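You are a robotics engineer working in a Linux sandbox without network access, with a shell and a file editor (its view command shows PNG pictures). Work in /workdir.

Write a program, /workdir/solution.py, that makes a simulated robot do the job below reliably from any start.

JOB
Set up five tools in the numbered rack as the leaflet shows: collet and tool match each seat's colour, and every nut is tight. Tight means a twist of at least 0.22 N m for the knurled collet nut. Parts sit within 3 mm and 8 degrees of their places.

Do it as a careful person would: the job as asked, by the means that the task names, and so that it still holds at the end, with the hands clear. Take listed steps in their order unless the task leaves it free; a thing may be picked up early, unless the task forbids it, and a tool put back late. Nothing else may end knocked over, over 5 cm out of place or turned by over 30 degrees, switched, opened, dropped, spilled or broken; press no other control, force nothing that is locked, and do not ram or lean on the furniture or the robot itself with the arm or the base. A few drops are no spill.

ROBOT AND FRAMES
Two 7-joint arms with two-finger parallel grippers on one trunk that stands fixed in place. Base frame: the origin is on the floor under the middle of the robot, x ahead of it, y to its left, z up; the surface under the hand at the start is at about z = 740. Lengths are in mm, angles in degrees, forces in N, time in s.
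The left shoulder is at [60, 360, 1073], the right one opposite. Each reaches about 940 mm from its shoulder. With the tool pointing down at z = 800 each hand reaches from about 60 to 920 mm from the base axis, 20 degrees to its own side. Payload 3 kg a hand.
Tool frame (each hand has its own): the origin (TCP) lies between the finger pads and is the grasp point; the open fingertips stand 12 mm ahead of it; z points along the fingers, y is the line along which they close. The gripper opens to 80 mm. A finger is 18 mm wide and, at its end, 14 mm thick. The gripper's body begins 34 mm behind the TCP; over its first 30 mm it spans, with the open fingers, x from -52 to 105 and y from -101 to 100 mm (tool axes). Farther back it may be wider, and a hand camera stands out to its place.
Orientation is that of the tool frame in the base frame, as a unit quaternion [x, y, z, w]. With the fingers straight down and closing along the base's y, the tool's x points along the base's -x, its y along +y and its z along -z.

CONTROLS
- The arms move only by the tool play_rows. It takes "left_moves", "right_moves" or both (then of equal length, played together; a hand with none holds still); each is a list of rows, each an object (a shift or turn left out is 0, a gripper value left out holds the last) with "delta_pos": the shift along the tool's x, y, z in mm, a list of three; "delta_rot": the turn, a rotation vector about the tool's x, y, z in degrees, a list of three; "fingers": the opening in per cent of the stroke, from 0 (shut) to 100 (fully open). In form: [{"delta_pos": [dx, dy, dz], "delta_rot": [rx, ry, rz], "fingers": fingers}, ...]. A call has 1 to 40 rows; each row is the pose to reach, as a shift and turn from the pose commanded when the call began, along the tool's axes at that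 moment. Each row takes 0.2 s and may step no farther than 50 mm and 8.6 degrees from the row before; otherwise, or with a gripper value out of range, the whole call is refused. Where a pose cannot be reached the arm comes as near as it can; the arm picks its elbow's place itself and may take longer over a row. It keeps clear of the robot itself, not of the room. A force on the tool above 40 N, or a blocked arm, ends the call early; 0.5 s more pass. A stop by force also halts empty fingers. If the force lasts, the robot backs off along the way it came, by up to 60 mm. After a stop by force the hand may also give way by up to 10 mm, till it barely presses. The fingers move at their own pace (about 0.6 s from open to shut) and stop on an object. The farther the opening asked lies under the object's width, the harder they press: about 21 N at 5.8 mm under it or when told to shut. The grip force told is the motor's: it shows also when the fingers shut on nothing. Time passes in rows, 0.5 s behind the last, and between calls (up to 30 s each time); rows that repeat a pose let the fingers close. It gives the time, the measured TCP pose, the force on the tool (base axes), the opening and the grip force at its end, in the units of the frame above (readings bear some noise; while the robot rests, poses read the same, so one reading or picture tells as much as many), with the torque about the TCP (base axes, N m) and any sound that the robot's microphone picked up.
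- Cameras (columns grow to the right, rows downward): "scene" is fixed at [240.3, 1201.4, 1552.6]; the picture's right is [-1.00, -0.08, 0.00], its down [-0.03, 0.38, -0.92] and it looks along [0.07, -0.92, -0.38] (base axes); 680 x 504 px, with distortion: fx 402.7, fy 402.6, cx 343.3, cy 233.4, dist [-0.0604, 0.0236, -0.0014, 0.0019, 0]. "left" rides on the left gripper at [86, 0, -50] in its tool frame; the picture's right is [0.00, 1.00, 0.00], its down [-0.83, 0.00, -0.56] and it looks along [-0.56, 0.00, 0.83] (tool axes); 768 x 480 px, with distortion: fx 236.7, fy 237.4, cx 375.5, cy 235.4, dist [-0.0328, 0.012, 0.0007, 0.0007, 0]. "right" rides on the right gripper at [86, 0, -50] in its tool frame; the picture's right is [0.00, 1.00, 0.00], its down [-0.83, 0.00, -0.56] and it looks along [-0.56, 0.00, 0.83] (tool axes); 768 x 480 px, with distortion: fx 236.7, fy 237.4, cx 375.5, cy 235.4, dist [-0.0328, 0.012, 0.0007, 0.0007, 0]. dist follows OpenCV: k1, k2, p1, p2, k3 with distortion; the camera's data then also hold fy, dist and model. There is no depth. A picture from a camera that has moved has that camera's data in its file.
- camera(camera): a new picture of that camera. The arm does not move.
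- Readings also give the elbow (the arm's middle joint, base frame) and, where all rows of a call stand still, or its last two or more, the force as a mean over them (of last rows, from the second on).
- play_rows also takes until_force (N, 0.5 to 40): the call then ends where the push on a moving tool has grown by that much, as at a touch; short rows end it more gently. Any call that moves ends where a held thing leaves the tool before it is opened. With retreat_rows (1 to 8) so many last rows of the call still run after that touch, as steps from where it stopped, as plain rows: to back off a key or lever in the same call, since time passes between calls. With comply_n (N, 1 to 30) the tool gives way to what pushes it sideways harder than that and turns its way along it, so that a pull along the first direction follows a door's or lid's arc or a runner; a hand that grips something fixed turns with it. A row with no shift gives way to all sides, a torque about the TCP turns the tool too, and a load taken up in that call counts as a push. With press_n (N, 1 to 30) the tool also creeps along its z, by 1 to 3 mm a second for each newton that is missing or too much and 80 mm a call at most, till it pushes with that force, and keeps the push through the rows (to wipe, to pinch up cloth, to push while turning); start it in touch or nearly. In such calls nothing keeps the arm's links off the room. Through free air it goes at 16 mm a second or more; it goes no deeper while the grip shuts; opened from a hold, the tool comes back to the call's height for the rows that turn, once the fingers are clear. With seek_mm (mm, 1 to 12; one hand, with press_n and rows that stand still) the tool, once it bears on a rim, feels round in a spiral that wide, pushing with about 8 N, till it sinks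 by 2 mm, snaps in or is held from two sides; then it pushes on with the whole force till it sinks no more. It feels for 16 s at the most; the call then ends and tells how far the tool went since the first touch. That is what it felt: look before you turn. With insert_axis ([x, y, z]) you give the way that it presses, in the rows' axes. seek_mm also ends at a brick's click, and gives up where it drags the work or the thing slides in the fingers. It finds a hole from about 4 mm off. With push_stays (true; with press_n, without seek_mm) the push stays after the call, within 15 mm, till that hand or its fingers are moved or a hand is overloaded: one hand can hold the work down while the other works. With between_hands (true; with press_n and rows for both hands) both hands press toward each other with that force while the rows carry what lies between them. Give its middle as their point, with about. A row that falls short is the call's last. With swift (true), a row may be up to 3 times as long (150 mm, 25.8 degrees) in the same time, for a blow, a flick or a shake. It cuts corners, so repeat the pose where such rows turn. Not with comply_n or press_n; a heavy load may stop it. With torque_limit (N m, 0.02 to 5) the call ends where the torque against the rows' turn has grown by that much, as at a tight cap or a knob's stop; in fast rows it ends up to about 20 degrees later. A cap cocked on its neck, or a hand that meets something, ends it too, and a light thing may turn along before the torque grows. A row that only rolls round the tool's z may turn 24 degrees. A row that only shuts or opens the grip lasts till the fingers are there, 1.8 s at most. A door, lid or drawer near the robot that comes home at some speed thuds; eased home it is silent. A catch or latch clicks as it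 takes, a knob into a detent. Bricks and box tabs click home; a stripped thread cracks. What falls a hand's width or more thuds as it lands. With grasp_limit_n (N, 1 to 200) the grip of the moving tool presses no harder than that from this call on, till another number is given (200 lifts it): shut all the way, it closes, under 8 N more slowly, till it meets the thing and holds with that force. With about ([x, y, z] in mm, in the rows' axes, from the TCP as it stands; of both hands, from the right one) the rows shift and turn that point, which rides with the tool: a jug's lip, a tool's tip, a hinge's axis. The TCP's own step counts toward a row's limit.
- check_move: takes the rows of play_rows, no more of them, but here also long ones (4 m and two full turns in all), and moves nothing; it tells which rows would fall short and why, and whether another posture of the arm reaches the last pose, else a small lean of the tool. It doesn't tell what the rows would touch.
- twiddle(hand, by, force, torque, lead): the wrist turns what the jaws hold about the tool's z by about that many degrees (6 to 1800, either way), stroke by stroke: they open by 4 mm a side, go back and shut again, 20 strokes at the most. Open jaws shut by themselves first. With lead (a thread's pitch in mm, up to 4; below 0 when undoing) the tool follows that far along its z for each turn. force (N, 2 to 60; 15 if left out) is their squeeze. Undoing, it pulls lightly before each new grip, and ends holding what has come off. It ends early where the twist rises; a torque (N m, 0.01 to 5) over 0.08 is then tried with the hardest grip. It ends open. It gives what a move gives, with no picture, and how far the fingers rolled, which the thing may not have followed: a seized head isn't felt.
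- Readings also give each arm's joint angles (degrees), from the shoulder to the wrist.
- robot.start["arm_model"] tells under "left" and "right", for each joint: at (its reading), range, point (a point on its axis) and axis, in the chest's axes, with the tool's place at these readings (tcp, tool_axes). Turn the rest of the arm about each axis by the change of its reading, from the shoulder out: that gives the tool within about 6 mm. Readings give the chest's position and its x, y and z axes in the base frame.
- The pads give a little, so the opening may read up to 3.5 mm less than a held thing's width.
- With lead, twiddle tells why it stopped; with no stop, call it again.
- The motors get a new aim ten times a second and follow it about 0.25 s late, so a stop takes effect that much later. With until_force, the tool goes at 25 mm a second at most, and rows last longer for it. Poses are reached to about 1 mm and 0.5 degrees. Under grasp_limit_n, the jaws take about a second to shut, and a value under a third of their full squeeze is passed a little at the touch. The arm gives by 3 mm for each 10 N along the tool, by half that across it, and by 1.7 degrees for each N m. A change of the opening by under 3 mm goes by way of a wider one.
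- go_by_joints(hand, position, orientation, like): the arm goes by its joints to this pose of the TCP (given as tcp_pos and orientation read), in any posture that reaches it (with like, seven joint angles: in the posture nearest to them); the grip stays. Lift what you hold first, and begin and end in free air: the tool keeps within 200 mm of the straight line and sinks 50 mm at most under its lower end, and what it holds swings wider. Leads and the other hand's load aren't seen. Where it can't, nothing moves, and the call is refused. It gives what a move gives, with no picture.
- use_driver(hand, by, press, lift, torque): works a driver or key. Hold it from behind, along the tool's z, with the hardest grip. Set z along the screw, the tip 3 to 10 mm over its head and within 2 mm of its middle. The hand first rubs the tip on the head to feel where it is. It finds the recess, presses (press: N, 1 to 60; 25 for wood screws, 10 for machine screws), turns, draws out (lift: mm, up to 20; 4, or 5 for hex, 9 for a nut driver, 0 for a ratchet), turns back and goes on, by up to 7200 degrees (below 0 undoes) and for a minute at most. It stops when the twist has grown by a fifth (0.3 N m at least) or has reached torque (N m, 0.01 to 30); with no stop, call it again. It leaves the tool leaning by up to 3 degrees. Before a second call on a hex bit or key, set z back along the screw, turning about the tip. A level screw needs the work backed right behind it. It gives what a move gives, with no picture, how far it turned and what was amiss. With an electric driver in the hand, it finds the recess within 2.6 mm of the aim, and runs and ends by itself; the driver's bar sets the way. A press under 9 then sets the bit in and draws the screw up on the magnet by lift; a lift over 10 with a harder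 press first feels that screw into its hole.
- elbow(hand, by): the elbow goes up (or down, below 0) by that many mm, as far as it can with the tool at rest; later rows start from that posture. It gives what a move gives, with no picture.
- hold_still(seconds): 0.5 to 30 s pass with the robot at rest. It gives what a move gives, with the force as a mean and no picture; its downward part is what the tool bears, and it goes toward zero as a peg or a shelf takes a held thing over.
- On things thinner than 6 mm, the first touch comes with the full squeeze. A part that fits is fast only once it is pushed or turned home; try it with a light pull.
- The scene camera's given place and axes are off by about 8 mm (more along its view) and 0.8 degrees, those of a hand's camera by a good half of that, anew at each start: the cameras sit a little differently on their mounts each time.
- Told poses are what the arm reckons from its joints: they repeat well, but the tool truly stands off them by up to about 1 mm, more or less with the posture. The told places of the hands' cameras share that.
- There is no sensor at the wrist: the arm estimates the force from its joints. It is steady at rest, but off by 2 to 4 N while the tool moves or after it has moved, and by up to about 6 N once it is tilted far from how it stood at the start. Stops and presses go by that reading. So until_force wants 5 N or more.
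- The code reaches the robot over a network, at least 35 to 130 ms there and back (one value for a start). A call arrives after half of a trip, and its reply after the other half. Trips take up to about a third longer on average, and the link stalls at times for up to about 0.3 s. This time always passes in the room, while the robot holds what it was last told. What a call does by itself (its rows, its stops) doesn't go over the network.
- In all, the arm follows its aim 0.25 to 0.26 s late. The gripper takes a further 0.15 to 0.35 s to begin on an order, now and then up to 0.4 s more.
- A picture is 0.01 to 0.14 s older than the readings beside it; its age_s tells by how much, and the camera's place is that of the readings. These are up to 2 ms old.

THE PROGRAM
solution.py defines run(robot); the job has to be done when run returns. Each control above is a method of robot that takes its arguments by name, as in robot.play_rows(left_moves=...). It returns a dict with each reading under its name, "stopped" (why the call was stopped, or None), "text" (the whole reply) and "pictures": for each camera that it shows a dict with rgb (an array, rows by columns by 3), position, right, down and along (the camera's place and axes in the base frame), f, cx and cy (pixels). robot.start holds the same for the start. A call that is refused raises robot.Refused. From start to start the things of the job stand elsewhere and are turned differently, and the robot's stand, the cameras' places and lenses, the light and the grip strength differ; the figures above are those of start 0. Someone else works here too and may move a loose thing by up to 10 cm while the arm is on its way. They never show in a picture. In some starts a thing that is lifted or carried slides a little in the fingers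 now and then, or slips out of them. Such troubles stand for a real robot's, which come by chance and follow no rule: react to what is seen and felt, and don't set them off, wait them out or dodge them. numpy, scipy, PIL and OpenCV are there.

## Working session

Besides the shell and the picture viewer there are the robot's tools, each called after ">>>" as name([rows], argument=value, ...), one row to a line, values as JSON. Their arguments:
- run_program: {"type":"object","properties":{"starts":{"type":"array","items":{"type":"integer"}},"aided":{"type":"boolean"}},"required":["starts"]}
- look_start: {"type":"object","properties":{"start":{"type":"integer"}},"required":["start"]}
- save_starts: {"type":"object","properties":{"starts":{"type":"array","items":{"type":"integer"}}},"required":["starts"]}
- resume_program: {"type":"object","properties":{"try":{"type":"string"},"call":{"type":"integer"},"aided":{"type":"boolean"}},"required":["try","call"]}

Start 0 reads:
t: 0.0
left_tcp_pos: [498.7, 291.3, 1092.7]
left_orientation: [-0.001, 1.0, 0.0, -0.001]
left_wrist_force: [0.0, 0.0, 0.0]
left_torque: [0.0, 0.0, 0.0]
left_finger_gap: 79.9
left_grip_force: 0.0
left_joint angles: [3.3, -18.9, 5.3, 135.5, 1.9, 63.4, 7.5]
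left_elbow: [35.0, 354.0, 1398.7]
right_tcp_pos: [614.3, -183.5, 1032.0]
right_orientation: [0.0, 1.0, 0.0, 0.002]
right_wrist_force: [0.0, 0.0, 0.0]
right_torque: [0.0, 0.0, 0.0]
right_finger_gap: 79.9
right_grip_force: 0.0
right_joint angles: [13.0, 7.8, 4.9, 114.6, -0.9, 57.4, 18.3]
right_elbow: [180.1, -325.1, 1375.1]
chest position: [0.0, 0.1, 1072.9]
chest axes: [[1.0, 0.0004, 0.0], [-0.0004, 1.0, 0.0], [0.0, 0.0, 1.0]]
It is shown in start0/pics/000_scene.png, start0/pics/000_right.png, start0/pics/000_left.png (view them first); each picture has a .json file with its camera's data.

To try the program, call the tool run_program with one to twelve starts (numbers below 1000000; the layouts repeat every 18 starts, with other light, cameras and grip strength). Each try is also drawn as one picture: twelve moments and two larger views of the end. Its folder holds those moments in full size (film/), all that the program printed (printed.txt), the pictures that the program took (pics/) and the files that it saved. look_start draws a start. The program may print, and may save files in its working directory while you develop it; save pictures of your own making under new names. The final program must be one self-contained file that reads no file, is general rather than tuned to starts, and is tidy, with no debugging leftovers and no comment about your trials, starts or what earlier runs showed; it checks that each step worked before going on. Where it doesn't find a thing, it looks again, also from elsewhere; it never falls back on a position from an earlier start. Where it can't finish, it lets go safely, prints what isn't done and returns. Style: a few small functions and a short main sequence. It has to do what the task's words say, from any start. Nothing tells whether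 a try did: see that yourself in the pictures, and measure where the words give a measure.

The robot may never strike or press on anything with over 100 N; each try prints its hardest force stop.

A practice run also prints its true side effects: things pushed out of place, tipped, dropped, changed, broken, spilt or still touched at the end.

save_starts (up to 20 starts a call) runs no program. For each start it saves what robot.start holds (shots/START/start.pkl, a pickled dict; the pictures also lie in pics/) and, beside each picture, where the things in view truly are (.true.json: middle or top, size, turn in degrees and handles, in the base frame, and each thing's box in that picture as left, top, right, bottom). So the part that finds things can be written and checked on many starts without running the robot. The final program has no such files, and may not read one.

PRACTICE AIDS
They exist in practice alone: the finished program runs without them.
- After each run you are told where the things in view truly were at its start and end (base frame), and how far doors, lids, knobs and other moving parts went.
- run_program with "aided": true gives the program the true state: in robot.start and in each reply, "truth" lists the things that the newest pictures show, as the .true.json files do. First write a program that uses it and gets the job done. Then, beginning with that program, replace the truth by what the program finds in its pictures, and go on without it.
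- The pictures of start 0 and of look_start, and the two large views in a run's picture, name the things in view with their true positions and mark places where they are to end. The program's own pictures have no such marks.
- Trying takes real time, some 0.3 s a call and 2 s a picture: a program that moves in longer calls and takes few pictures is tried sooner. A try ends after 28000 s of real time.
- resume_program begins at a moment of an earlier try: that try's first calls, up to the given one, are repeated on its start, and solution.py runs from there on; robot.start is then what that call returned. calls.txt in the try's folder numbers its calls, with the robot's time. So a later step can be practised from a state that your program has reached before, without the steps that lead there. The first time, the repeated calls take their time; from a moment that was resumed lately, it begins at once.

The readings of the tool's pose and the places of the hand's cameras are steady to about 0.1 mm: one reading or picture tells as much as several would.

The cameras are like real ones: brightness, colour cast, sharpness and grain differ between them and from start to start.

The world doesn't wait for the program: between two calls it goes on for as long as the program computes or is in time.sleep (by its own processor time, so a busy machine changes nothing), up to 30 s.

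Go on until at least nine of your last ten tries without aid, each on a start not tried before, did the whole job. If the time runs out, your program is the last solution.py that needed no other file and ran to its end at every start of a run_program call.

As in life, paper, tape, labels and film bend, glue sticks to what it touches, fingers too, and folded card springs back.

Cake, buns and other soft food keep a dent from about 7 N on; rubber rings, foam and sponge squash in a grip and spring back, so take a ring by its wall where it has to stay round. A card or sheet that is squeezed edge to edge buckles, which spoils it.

```bash
cd /workdir; ls -laR . | head -50; cat start0/pics/*.json; nproc; free -g
```

```text
.:
total 16
drwxr-xr-x  4 agent agent 4096 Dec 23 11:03 .
drwxr-xr-x 22 root  root  4096 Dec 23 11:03 ..
drwxr-xr-x  2 agent agent 4096 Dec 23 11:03 pics
drwxr-xr-x  3 agent agent 4096 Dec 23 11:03 start0

./pics:
total 8
drwxr-xr-x 2 agent agent 4096 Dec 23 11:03 .
drwxr-xr-x 4 agent agent 4096 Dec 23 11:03 ..

./start0:
total 12
drwxr-xr-x 3 agent agent 4096 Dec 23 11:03 .
drwxr-xr-x 4 agent agent 4096 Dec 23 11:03 ..
drwxr-xr-x 2 agent agent 4096 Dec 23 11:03 pics

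./start0/pics:
total 1280
drwxr-xr-x 2 agent agent   4096 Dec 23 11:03 .
drwxr-xr-x 3 agent agent   4096 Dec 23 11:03 ..
-rw-r--r-- 1 agent agent    269 Jan  1  1970 000_left.json
-rw-r--r-- 1 agent agent 409715 Jan  1  1970 000_left.png
-rw-r--r-- 1 agent agent    269 Jan  1  1970 000_right.json
-rw-r--r-- 1 agent agent 451190 Jan  1  1970 000_right.png
-rw-r--r-- 1 agent agent    275 Jan  1  1970 000_scene.json
-rw-r--r-- 1 agent agent 419603 Jan  1  1970 000_scene.png
{"position": [412.7, 291.4, 1143.5], "right": [-0.0021, 1.0, 0.0013], "down": [0.8278, 0.001, 0.5611], "along": [0.5611, 0.0022, -0.8278], "f": 236.7, "cx": 375.5, "cy": 235.4, "fy": 237.4, "dist": [-0.0328, 0.012, 0.0007, 0.0007, 0], "model": "radial", "age_s": 0.104}{"position": [528.6, -183.2, 1082.4], "right": [0.0001, 1.0, 0.0], "down": [0.8256, -0.0001, 0.5643], "along": [0.5643, -0.0001, -0.8256], "f": 236.7, "cx": 375.5, "cy": 235.4, "fy": 237.4, "dist": [-0.0328, 0.012, 0.0007, 0.0007, 0], "model": "radial", "age_s": 0.097}{"position": [240.3, 1201.4, 1552.6], "right": [-0.997, -0.0769, 0.0], "down": [-0.0294, 0.3815, -0.9239], "along": [0.071, -0.9212, -0.3826], "f": 402.7, "cx": 343.3, "cy": 233.4, "fy": 402.6, "dist": [-0.0604, 0.0236, -0.0014, 0.0019, 0], "model": "radial", "age_s": 0.123}2
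               total        used        free      shared  buff/cache   available
Mem:               3           0           3           0           0           3
Swap:              0           0           0
```

View /workdir/start0/pics/000_scene.png

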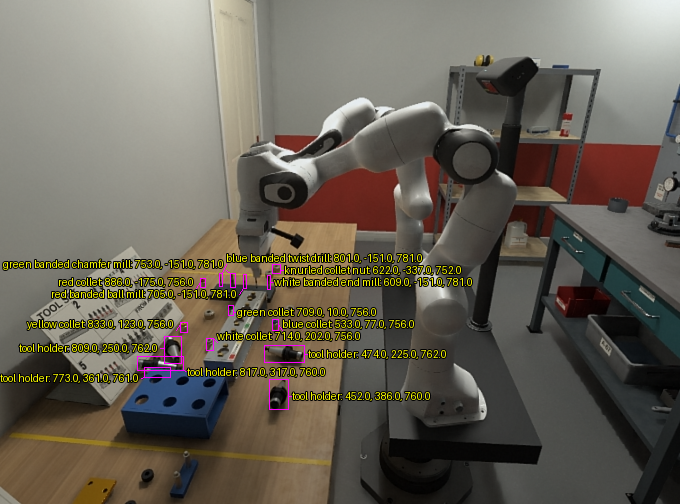

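View /workdir/start0/pics/000_right.png

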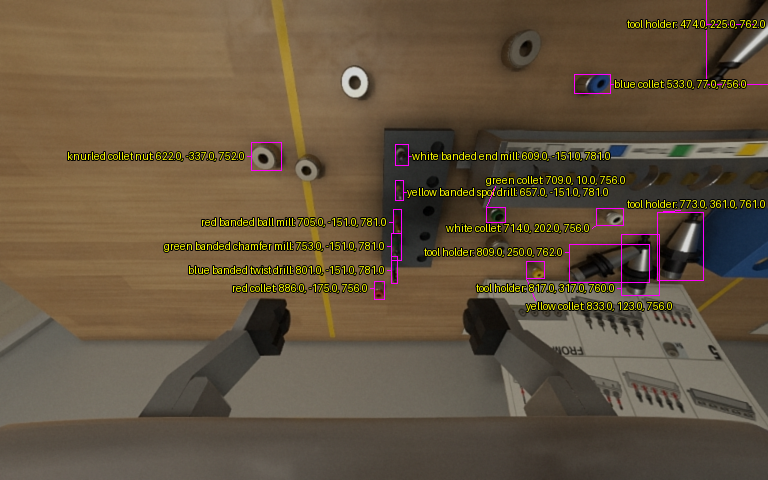

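View /workdir/start0/pics/000_left.png

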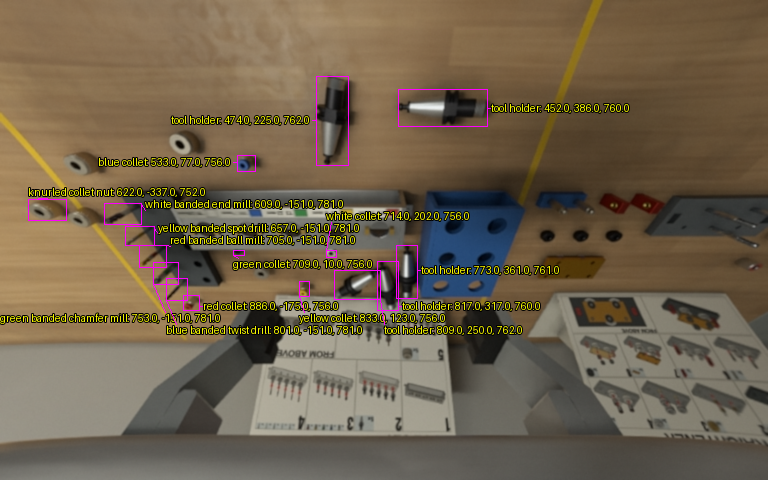

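>>> save_starts(starts=[0,1,2,3,4,5,6,7,8,9,10,11,12,13,14,15,16,17])

```text
shots/0: start.pkl, pics/000_scene.true.json, pics/000_right.true.json, pics/000_left.true.json
shots/1: start.pkl, pics/000_scene.true.json, pics/000_right.true.json, pics/000_left.true.json
shots/2: start.pkl, pics/000_scene.true.json, pics/000_right.true.json, pics/000_left.true.json
shots/3: start.pkl, pics/000_scene.true.json, pics/000_right.true.json, pics/000_left.true.json
shots/4: start.pkl, pics/000_scene.true.json, pics/000_right.true.json, pics/000_left.true.json
shots/5: start.pkl, pics/000_scene.true.json, pics/000_right.true.json, pics/000_left.true.json
shots/6: start.pkl, pics/000_scene.true.json, pics/000_right.true.json, pics/000_left.true.json
shots/7: start.pkl, pics/000_scene.true.json, pics/000_right.true.json, pics/000_left.true.json
shots/8: start.pkl, pics/000_scene.true.json, pics/000_right.true.json, pics/000_left.true.json
shots/9: start.pkl, pics/000_scene.true.json, pics/000_right.true.json, pics/000_left.true.json
shots/10: start.pkl, pics/000_scene.true.json, pics/000_right.true.json, pics/000_left.true.json
shots/11: start.pkl, pics/000_scene.true.json, pics/000_right.true.json, pics/000_left.true.json
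shots/12: start.pkl, pics/000_scene.true.json, pics/000_right.true.json, pics/000_left.true.json
shots/13: start.pkl, pics/000_scene.true.json, pics/000_right.true.json, pics/000_left.true.json
shots/14: start.pkl, pics/000_scene.true.json, pics/000_right.true.json, pics/000_left.true.json
shots/15: start.pkl, pics/000_scene.true.json, pics/000_right.true.json, pics/000_left.true.json
shots/16: start.pkl, pics/000_scene.true.json, pics/000_right.true.json, pics/000_left.true.json
shots/17: start.pkl, pics/000_scene.true.json, pics/000_right.true.json, pics/000_left.true.json
```

```bash
cd /workdir; ls -R shots/0; python3 -c "
import json
for c in ['scene','right','left']:
    d=json.load(open(f'shots/0/pics/000_{c}.true.json'))
    print(c, type(d))
    if isinstance(d,dict):
        for k,v in d.items():
            if isinstance(v,list):
                for x in v: print('  ',k,x)
            else: print(k,v)
    else:
        for x in d: print(x)
"; python3 -c "
import pickle
d=pickle.load(open('shots/0/start.pkl','rb'))
for k,v in d.items():
    if k=='pictures':
        for c,p in v.items(): print(c,{a:(b if a!='rgb' else b.shape) for a,b in p.items()})
    else: print(k,v)
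"; python3 -c "import cv2,scipy,numpy,sys;print(cv2.__version__,scipy.__version__,numpy.__version__,sys.version)"; pip list 2>/dev/null
```

```text
shots/0:
pics
start.pkl

shots/0/pics:
000_left.json
000_left.png
000_left.true.json
000_right.json
000_right.png
000_right.true.json
000_scene.json
000_scene.png
000_scene.true.json
scene <class 'dict'>
time_s 0.0
   things {'name': 'tool holder', 'centre': [452.0, 386.0, 760.0], 'size': [43.0, 46.0, 122.0], 'yaw': 91.0, 'tilt': 76, 'foot_top_z': [724.0, 795.0], 'box': [269, 379, 288, 409]}
   things {'name': 'red collet', 'centre': [886.0, -175.0, 756.0], 'size': [19.0, 19.0, 32.0], 'yaw': -80.0, 'tilt': 0, 'foot_top_z': [740.0, 772.0], 'box': [200, 278, 205, 287]}
   things {'name': 'red banded ball mill', 'centre': [705.0, -151.0, 781.0], 'size': [8.0, 8.0, 75.0], 'yaw': -90.0, 'tilt': 0, 'foot_top_z': [744.0, 819.0], 'box': [243, 274, 246, 288]}
   things {'name': 'tool holder', 'centre': [474.0, 225.0, 762.0], 'size': [43.0, 46.0, 122.0], 'yaw': 168.0, 'tilt': 90, 'foot_top_z': [740.0, 783.0], 'box': [264, 345, 304, 362]}
   things {'name': 'yellow collet', 'centre': [833.0, 123.0, 756.0], 'size': [19.0, 19.0, 32.0], 'yaw': 91.0, 'tilt': 0, 'foot_top_z': [740.0, 772.0], 'box': [180, 322, 187, 332]}
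   things {'name': 'yellow banded spot drill', 'centre': [657.0, -151.0, 781.0], 'size': [6.0, 6.0, 75.0], 'yaw': -90.0, 'tilt': 0, 'foot_top_z': [744.0, 819.0]}
   things {'name': 'tool holder', 'centre': [773.0, 361.0, 761.0], 'size': [43.0, 46.0, 122.0], 'yaw': 79.0, 'tilt': 75, 'foot_top_z': [714.0, 807.0], 'box': [144, 367, 170, 377]}
   things {'name': 'green collet', 'centre': [709.0, 10.0, 756.0], 'size': [19.0, 19.0, 32.0], 'yaw': -137.0, 'tilt': 0, 'foot_top_z': [740.0, 772.0], 'box': [228, 305, 233, 315]}
   things {'name': 'green banded chamfer mill', 'centre': [753.0, -151.0, 781.0], 'size': [12.0, 12.0, 75.0], 'yaw': -90.0, 'tilt': 0, 'foot_top_z': [744.0, 819.0], 'box': [230, 273, 235, 287]}
   things {'name': 'tool holder', 'centre': [817.0, 317.0, 760.0], 'size': [43.0, 46.0, 122.0], 'yaw': 13.0, 'tilt': 76, 'foot_top_z': [724.0, 795.0], 'box': [137, 356, 183, 370]}
   things {'name': 'blue collet', 'centre': [533.0, 77.0, 756.0], 'size': [19.0, 19.0, 32.0], 'yaw': -172.0, 'tilt': 0, 'foot_top_z': [740.0, 772.0], 'box': [272, 319, 278, 330]}
   things {'name': 'blue banded twist drill', 'centre': [801.0, -151.0, 781.0], 'size': [7.0, 7.0, 75.0], 'yaw': -90.0, 'tilt': 0, 'foot_top_z': [744.0, 819.0], 'box': [219, 273, 222, 286]}
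   things {'name': 'tool holder', 'centre': [809.0, 250.0, 762.0], 'size': [43.0, 46.0, 122.0], 'yaw': -53.0, 'tilt': 90, 'foot_top_z': [740.0, 783.0], 'box': [164, 336, 181, 363]}
   things {'name': 'white collet', 'centre': [714.0, 202.0, 756.0], 'size': [19.0, 19.0, 32.0], 'yaw': -123.0, 'tilt': 0, 'foot_top_z': [740.0, 772.0], 'box': [206, 338, 213, 350]}
   things {'name': 'white banded end mill', 'centre': [609.0, -151.0, 781.0], 'size': [10.0, 10.0, 75.0], 'yaw': -90.0, 'tilt': 0, 'foot_top_z': [744.0, 819.0], 'box': [267, 275, 270, 289]}
   things {'name': 'knurled collet nut', 'centre': [622.0, -337.0, 752.0], 'size': [34.0, 34.0, 24.0], 'yaw': 80.0, 'tilt': 0, 'foot_top_z': [740.0, 764.0], 'box': [272, 264, 280, 273]}
right <class 'dict'>
time_s 0.0
   things {'name': 'tool holder', 'centre': [452.0, 386.0, 760.0], 'size': [43.0, 46.0, 122.0], 'yaw': 91.0, 'tilt': 76, 'foot_top_z': [724.0, 795.0]}
   things {'name': 'red collet', 'centre': [886.0, -175.0, 756.0], 'size': [19.0, 19.0, 32.0], 'yaw': -80.0, 'tilt': 0, 'foot_top_z': [740.0, 772.0], 'box': [374, 281, 384, 299]}
   things {'name': 'red banded ball mill', 'centre': [705.0, -151.0, 781.0], 'size': [8.0, 8.0, 75.0], 'yaw': -90.0, 'tilt': 0, 'foot_top_z': [744.0, 819.0], 'box': [393, 209, 401, 233]}
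   things {'name': 'tool holder', 'centre': [474.0, 225.0, 762.0], 'size': [43.0, 46.0, 122.0], 'yaw': 168.0, 'tilt': 90, 'foot_top_z': [740.0, 783.0], 'box': [706, -30, 800, 84]}
   things {'name': 'yellow collet', 'centre': [833.0, 123.0, 756.0], 'size': [19.0, 19.0, 32.0], 'yaw': 91.0, 'tilt': 0, 'foot_top_z': [740.0, 772.0], 'box': [526, 261, 544, 278]}
   things {'name': 'yellow banded spot drill', 'centre': [657.0, -151.0, 781.0], 'size': [6.0, 6.0, 75.0], 'yaw': -90.0, 'tilt': 0, 'foot_top_z': [744.0, 819.0], 'box': [395, 180, 403, 200]}
   things {'name': 'tool holder', 'centre': [773.0, 361.0, 761.0], 'size': [43.0, 46.0, 122.0], 'yaw': 79.0, 'tilt': 75, 'foot_top_z': [714.0, 807.0], 'box': [657, 212, 703, 280]}
   things {'name': 'green collet', 'centre': [709.0, 10.0, 756.0], 'size': [19.0, 19.0, 32.0], 'yaw': -137.0, 'tilt': 0, 'foot_top_z': [740.0, 772.0], 'box': [486, 207, 505, 222]}
   things {'name': 'green banded chamfer mill', 'centre': [753.0, -151.0, 781.0], 'size': [12.0, 12.0, 75.0], 'yaw': -90.0, 'tilt': 0, 'foot_top_z': [744.0, 819.0], 'box': [391, 233, 401, 260]}
   things {'name': 'tool holder', 'centre': [817.0, 317.0, 760.0], 'size': [43.0, 46.0, 122.0], 'yaw': 13.0, 'tilt': 76, 'foot_top_z': [724.0, 795.0], 'box': [621, 234, 659, 295]}
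   things {'name': 'blue collet', 'centre': [533.0, 77.0, 756.0], 'size': [19.0, 19.0, 32.0], 'yaw': -172.0, 'tilt': 0, 'foot_top_z': [740.0, 772.0], 'box': [574, 74, 610, 93]}
   things {'name': 'blue banded twist drill', 'centre': [801.0, -151.0, 781.0], 'size': [7.0, 7.0, 75.0], 'yaw': -90.0, 'tilt': 0, 'foot_top_z': [744.0, 819.0], 'box': [391, 256, 397, 283]}
   things {'name': 'tool holder', 'centre': [809.0, 250.0, 762.0], 'size': [43.0, 46.0, 122.0], 'yaw': -53.0, 'tilt': 90, 'foot_top_z': [740.0, 783.0], 'box': [569, 244, 649, 282]}
   things {'name': 'white collet', 'centre': [714.0, 202.0, 756.0], 'size': [19.0, 19.0, 32.0], 'yaw': -123.0, 'tilt': 0, 'foot_top_z': [740.0, 772.0], 'box': [596, 208, 623, 225]}
   things {'name': 'white banded end mill', 'centre': [609.0, -151.0, 781.0], 'size': [10.0, 10.0, 75.0], 'yaw': -90.0, 'tilt': 0, 'foot_top_z': [744.0, 819.0], 'box': [395, 144, 408, 165]}
   things {'name': 'knurled collet nut', 'centre': [622.0, -337.0, 752.0], 'size': [34.0, 34.0, 24.0], 'yaw': 80.0, 'tilt': 0, 'foot_top_z': [740.0, 764.0], 'box': [251, 142, 281, 170]}
left <class 'dict'>
time_s 0.0
   things {'name': 'tool holder', 'centre': [452.0, 386.0, 760.0], 'size': [43.0, 46.0, 122.0], 'yaw': 91.0, 'tilt': 76, 'foot_top_z': [724.0, 795.0], 'box': [398, 89, 487, 126]}
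   things {'name': 'red collet', 'centre': [886.0, -175.0, 756.0], 'size': [19.0, 19.0, 32.0], 'yaw': -80.0, 'tilt': 0, 'foot_top_z': [740.0, 772.0], 'box': [183, 295, 199, 310]}
   things {'name': 'red banded ball mill', 'centre': [705.0, -151.0, 781.0], 'size': [8.0, 8.0, 75.0], 'yaw': -90.0, 'tilt': 0, 'foot_top_z': [744.0, 819.0], 'box': [139, 245, 166, 267]}
   things {'name': 'tool holder', 'centre': [474.0, 225.0, 762.0], 'size': [43.0, 46.0, 122.0], 'yaw': 168.0, 'tilt': 90, 'foot_top_z': [740.0, 783.0], 'box': [316, 76, 348, 165]}
   things {'name': 'yellow collet', 'centre': [833.0, 123.0, 756.0], 'size': [19.0, 19.0, 32.0], 'yaw': 91.0, 'tilt': 0, 'foot_top_z': [740.0, 772.0], 'box': [299, 281, 309, 296]}
   things {'name': 'yellow banded spot drill', 'centre': [657.0, -151.0, 781.0], 'size': [6.0, 6.0, 75.0], 'yaw': -90.0, 'tilt': 0, 'foot_top_z': [744.0, 819.0], 'box': [125, 226, 154, 245]}
   things {'name': 'tool holder', 'centre': [773.0, 361.0, 761.0], 'size': [43.0, 46.0, 122.0], 'yaw': 79.0, 'tilt': 75, 'foot_top_z': [714.0, 807.0], 'box': [396, 245, 417, 298]}
   things {'name': 'green collet', 'centre': [709.0, 10.0, 756.0], 'size': [19.0, 19.0, 32.0], 'yaw': -137.0, 'tilt': 0, 'foot_top_z': [740.0, 772.0], 'box': [233, 250, 244, 255]}
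   things {'name': 'green banded chamfer mill', 'centre': [753.0, -151.0, 781.0], 'size': [12.0, 12.0, 75.0], 'yaw': -90.0, 'tilt': 0, 'foot_top_z': [744.0, 819.0], 'box': [153, 262, 178, 284]}
   things {'name': 'tool holder', 'centre': [817.0, 317.0, 760.0], 'size': [43.0, 46.0, 122.0], 'yaw': 13.0, 'tilt': 76, 'foot_top_z': [724.0, 795.0], 'box': [377, 261, 398, 310]}
   things {'name': 'blue collet', 'centre': [533.0, 77.0, 756.0], 'size': [19.0, 19.0, 32.0], 'yaw': -172.0, 'tilt': 0, 'foot_top_z': [740.0, 772.0], 'box': [237, 155, 255, 171]}
   things {'name': 'blue banded twist drill', 'centre': [801.0, -151.0, 781.0], 'size': [7.0, 7.0, 75.0], 'yaw': -90.0, 'tilt': 0, 'foot_top_z': [744.0, 819.0], 'box': [166, 278, 187, 300]}
   things {'name': 'tool holder', 'centre': [809.0, 250.0, 762.0], 'size': [43.0, 46.0, 122.0], 'yaw': -53.0, 'tilt': 90, 'foot_top_z': [740.0, 783.0], 'box': [334, 270, 380, 299]}
   things {'name': 'white collet', 'centre': [714.0, 202.0, 756.0], 'size': [19.0, 19.0, 32.0], 'yaw': -123.0, 'tilt': 0, 'foot_top_z': [740.0, 772.0], 'box': [326, 250, 336, 257]}
   things {'name': 'white banded end mill', 'centre': [609.0, -151.0, 781.0], 'size': [10.0, 10.0, 75.0], 'yaw': -90.0, 'tilt': 0, 'foot_top_z': [744.0, 819.0], 'box': [104, 203, 141, 224]}
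   things {'name': 'knurled collet nut', 'centre': [622.0, -337.0, 752.0], 'size': [34.0, 34.0, 24.0], 'yaw': 80.0, 'tilt': 0, 'foot_top_z': [740.0, 764.0], 'box': [28, 199, 66, 220]}
stopped None
text t: 0.0
left_tcp_pos: [498.7, 291.3, 1092.7]
left_orientation: [-0.001, 1.0, 0.0, -0.001]
left_wrist_force: [0.0, 0.0, 0.0]
left_torque: [0.0, 0.0, 0.0]
left_finger_gap: 79.9
left_grip_force: 0.0
left_joint angles: [3.3, -18.9, 5.3, 135.5, 1.9, 63.4, 7.5]
left_elbow: [35.0, 354.0, 1398.7]
right_tcp_pos: [614.3, -183.5, 1032.0]
right_orientation: [0.0, 1.0, 0.0, 0.002]
right_wrist_force: [0.0, 0.0, 0.0]
right_torque: [0.0, 0.0, 0.0]
right_finger_gap: 79.9
right_grip_force: 0.0
right_joint angles: [13.0, 7.8, 4.9, 114.6, -0.9, 57.4, 18.3]
right_elbow: [180.1, -325.1, 1375.1]
chest position: [0.0, 0.1, 1072.9]
chest axes: [[1.0, 0.0004, 0.0], [-0.0004, 1.0, 0.0], [0.0, 0.0, 1.0]]
t 0.0
left_tcp_pos [498.7, 291.3, 1092.7]
left_orientation [-0.001, 1.0, 0.0, -0.001]
left_wrist_force [0.0, 0.0, 0.0]
left_torque [0.0, 0.0, 0.0]
left_finger_gap 79.9
left_grip_force 0.0
left_joint angles [3.3, -18.9, 5.3, 135.5, 1.9, 63.4, 7.5]
left_elbow [35.0, 354.0, 1398.7]
right_tcp_pos [614.3, -183.5, 1032.0]
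right_orientation [0.0, 1.0, 0.0, 0.002]
right_wrist_force [0.0, 0.0, 0.0]
right_torque [0.0, 0.0, 0.0]
right_finger_gap 79.9
right_grip_force 0.0
right_joint angles [13.0, 7.8, 4.9, 114.6, -0.9, 57.4, 18.3]
right_elbow [180.1, -325.1, 1375.1]
chest position [0.0, 0.1, 1072.9]
chest axes [[1.0, 0.0004, 0.0], [-0.0004, 1.0, 0.0], [0.0, 0.0, 1.0]]
scene {'position': array([ 240.3, 1201.4, 1552.6]), 'right': array([-0.997 , -0.0769,  0.    ]), 'down': array([-0.0294,  0.3815, -0.9239]), 'along': array([ 0.071 , -0.9212, -0.3826]), 'f': 402.7, 'cx': 343.3, 'cy': 233.4, 'fy': 402.6, 'dist': array([-0.0604,  0.0236, -0.0014,  0.0019,  0.    ]), 'model': 'radial', 'age_s': 0.123, 'rgb': (504, 680, 3)}
right {'position': array([ 528.6, -183.2, 1082.4]), 'right': array([1.e-04, 1.e+00, 0.e+00]), 'down': array([ 8.256e-01, -1.000e-04,  5.643e-01]), 'along': array([ 5.643e-01, -1.000e-04, -8.256e-01]), 'f': 236.7, 'cx': 375.5, 'cy': 235.4, 'fy': 237.4, 'dist': array([-0.0328,  0.012 ,  0.0007,  0.0007,  0.    ]), 'model': 'radial', 'age_s': 0.097, 'rgb': (480, 768, 3)}
left {'position': array([ 412.7,  291.4, 1143.5]), 'right': array([-0.0021,  1.    ,  0.0013]), 'down': array([0.8278, 0.001 , 0.5611]), 'along': array([ 0.5611,  0.0022, -0.8278]), 'f': 236.7, 'cx': 375.5, 'cy': 235.4, 'fy': 237.4, 'dist': array([-0.0328,  0.012 ,  0.0007,  0.0007,  0.    ]), 'model': 'radial', 'age_s': 0.104, 'rgb': (480, 768, 3)}
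arm_model {'left': {'at': [3.25, -18.91, 5.27, 135.53, 1.88, 63.38, 7.47], 'range': [[-164.0, 164.0], [-99.0, 99.0], [-164.0, 164.0], [6.0, 174.0], [-164.0, 164.0], [-33.0, 179.0], [-209.0, 119.0]], 'point': [[60.0, 360.0, 0.0], [60.0, 360.0, 0.0], [-42.2, 365.8, 298.9], [34.9, 353.8, 325.6], [411.5, 302.2, 226.8], [411.5, 302.2, 226.8], [498.7, 291.0, 119.7]], 'axis': [[0.0, 0.0, -1.0], [0.0568, 0.9984, 0.0], [0.3235, -0.0184, -0.946], [0.1434, 0.9892, 0.0298], [-0.8861, 0.1149, 0.4491], [0.1288, 0.9917, 0.0004], [0.001, -0.0006, 1.0]], 'slides': [False, False, False, False, False, False, False], 'tcp': [498.6, 291.0, 19.7], 'tool_axes': [[-1.0, -0.0013, 0.001], [-0.0013, 1.0, 0.0006], [-0.001, 0.0006, -1.0]]}, 'right': {'at': [12.96, 7.85, 4.88, 114.58, -0.88, 57.45, 18.31], 'range': [[-164.0, 164.0], [-99.0, 99.0], [-164.0, 164.0], [6.0, 174.0], [-164.0, 164.0], [-33.0, 179.0], [-209.0, 119.0]], 'point': [[60.0, -360.0, 0.0], [60.0, -360.0, 0.0], [102.0, -350.3, 313.0], [179.8, -325.2, 301.8], [530.2, -211.1, 165.8], [530.2, -211.1, 165.8], [614.1, -183.6, 59.0]], 'axis': [[0.0, 0.0, 1.0], [-0.2242, 0.9745, 0.0], [0.133, 0.0306, 0.9906], [-0.3056, 0.9521, 0.0116], [0.8021, 0.2639, -0.5357], [-0.3134, 0.9496, -0.0014], [0.0031, -0.0004, -1.0]], 'slides': [False, False, False, False, False, False, False], 'tcp': [614.4, -183.6, -41.0], 'tool_axes': [[-1.0, 0.0008, -0.0031], [0.0008, 1.0, -0.0004], [0.0031, -0.0004, -1.0]]}}
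4.12.0 1.16.1 2.3.5 3.13.15 (main, Aug  5 2026, 12:25:43) [GCC 15.3.0]
```

```bash
cd /workdir; mkdir -p v; python3 -c "
from PIL import Image
for c in ['left','right']:
  for k in range(3):
    im=Image.new('RGB',(768*2,480*3))
    for i in range(6):
        im.paste(Image.open(f'shots/{k*6+i}/pics/000_{c}.png'),((i%2)*768,(i//2)*480))
    im.save(f'v/m_{c}{k}.png')
for k in range(3):
    im=Image.new('RGB',(680*3,504*2))
    for i in range(6):
        im.paste(Image.open(f'shots/{k*6+i}/pics/000_scene.png'),((i%3)*680,(i//3)*504))
    im.save(f'v/m_scene{k}.png')
"
```

```text
(no output)
```

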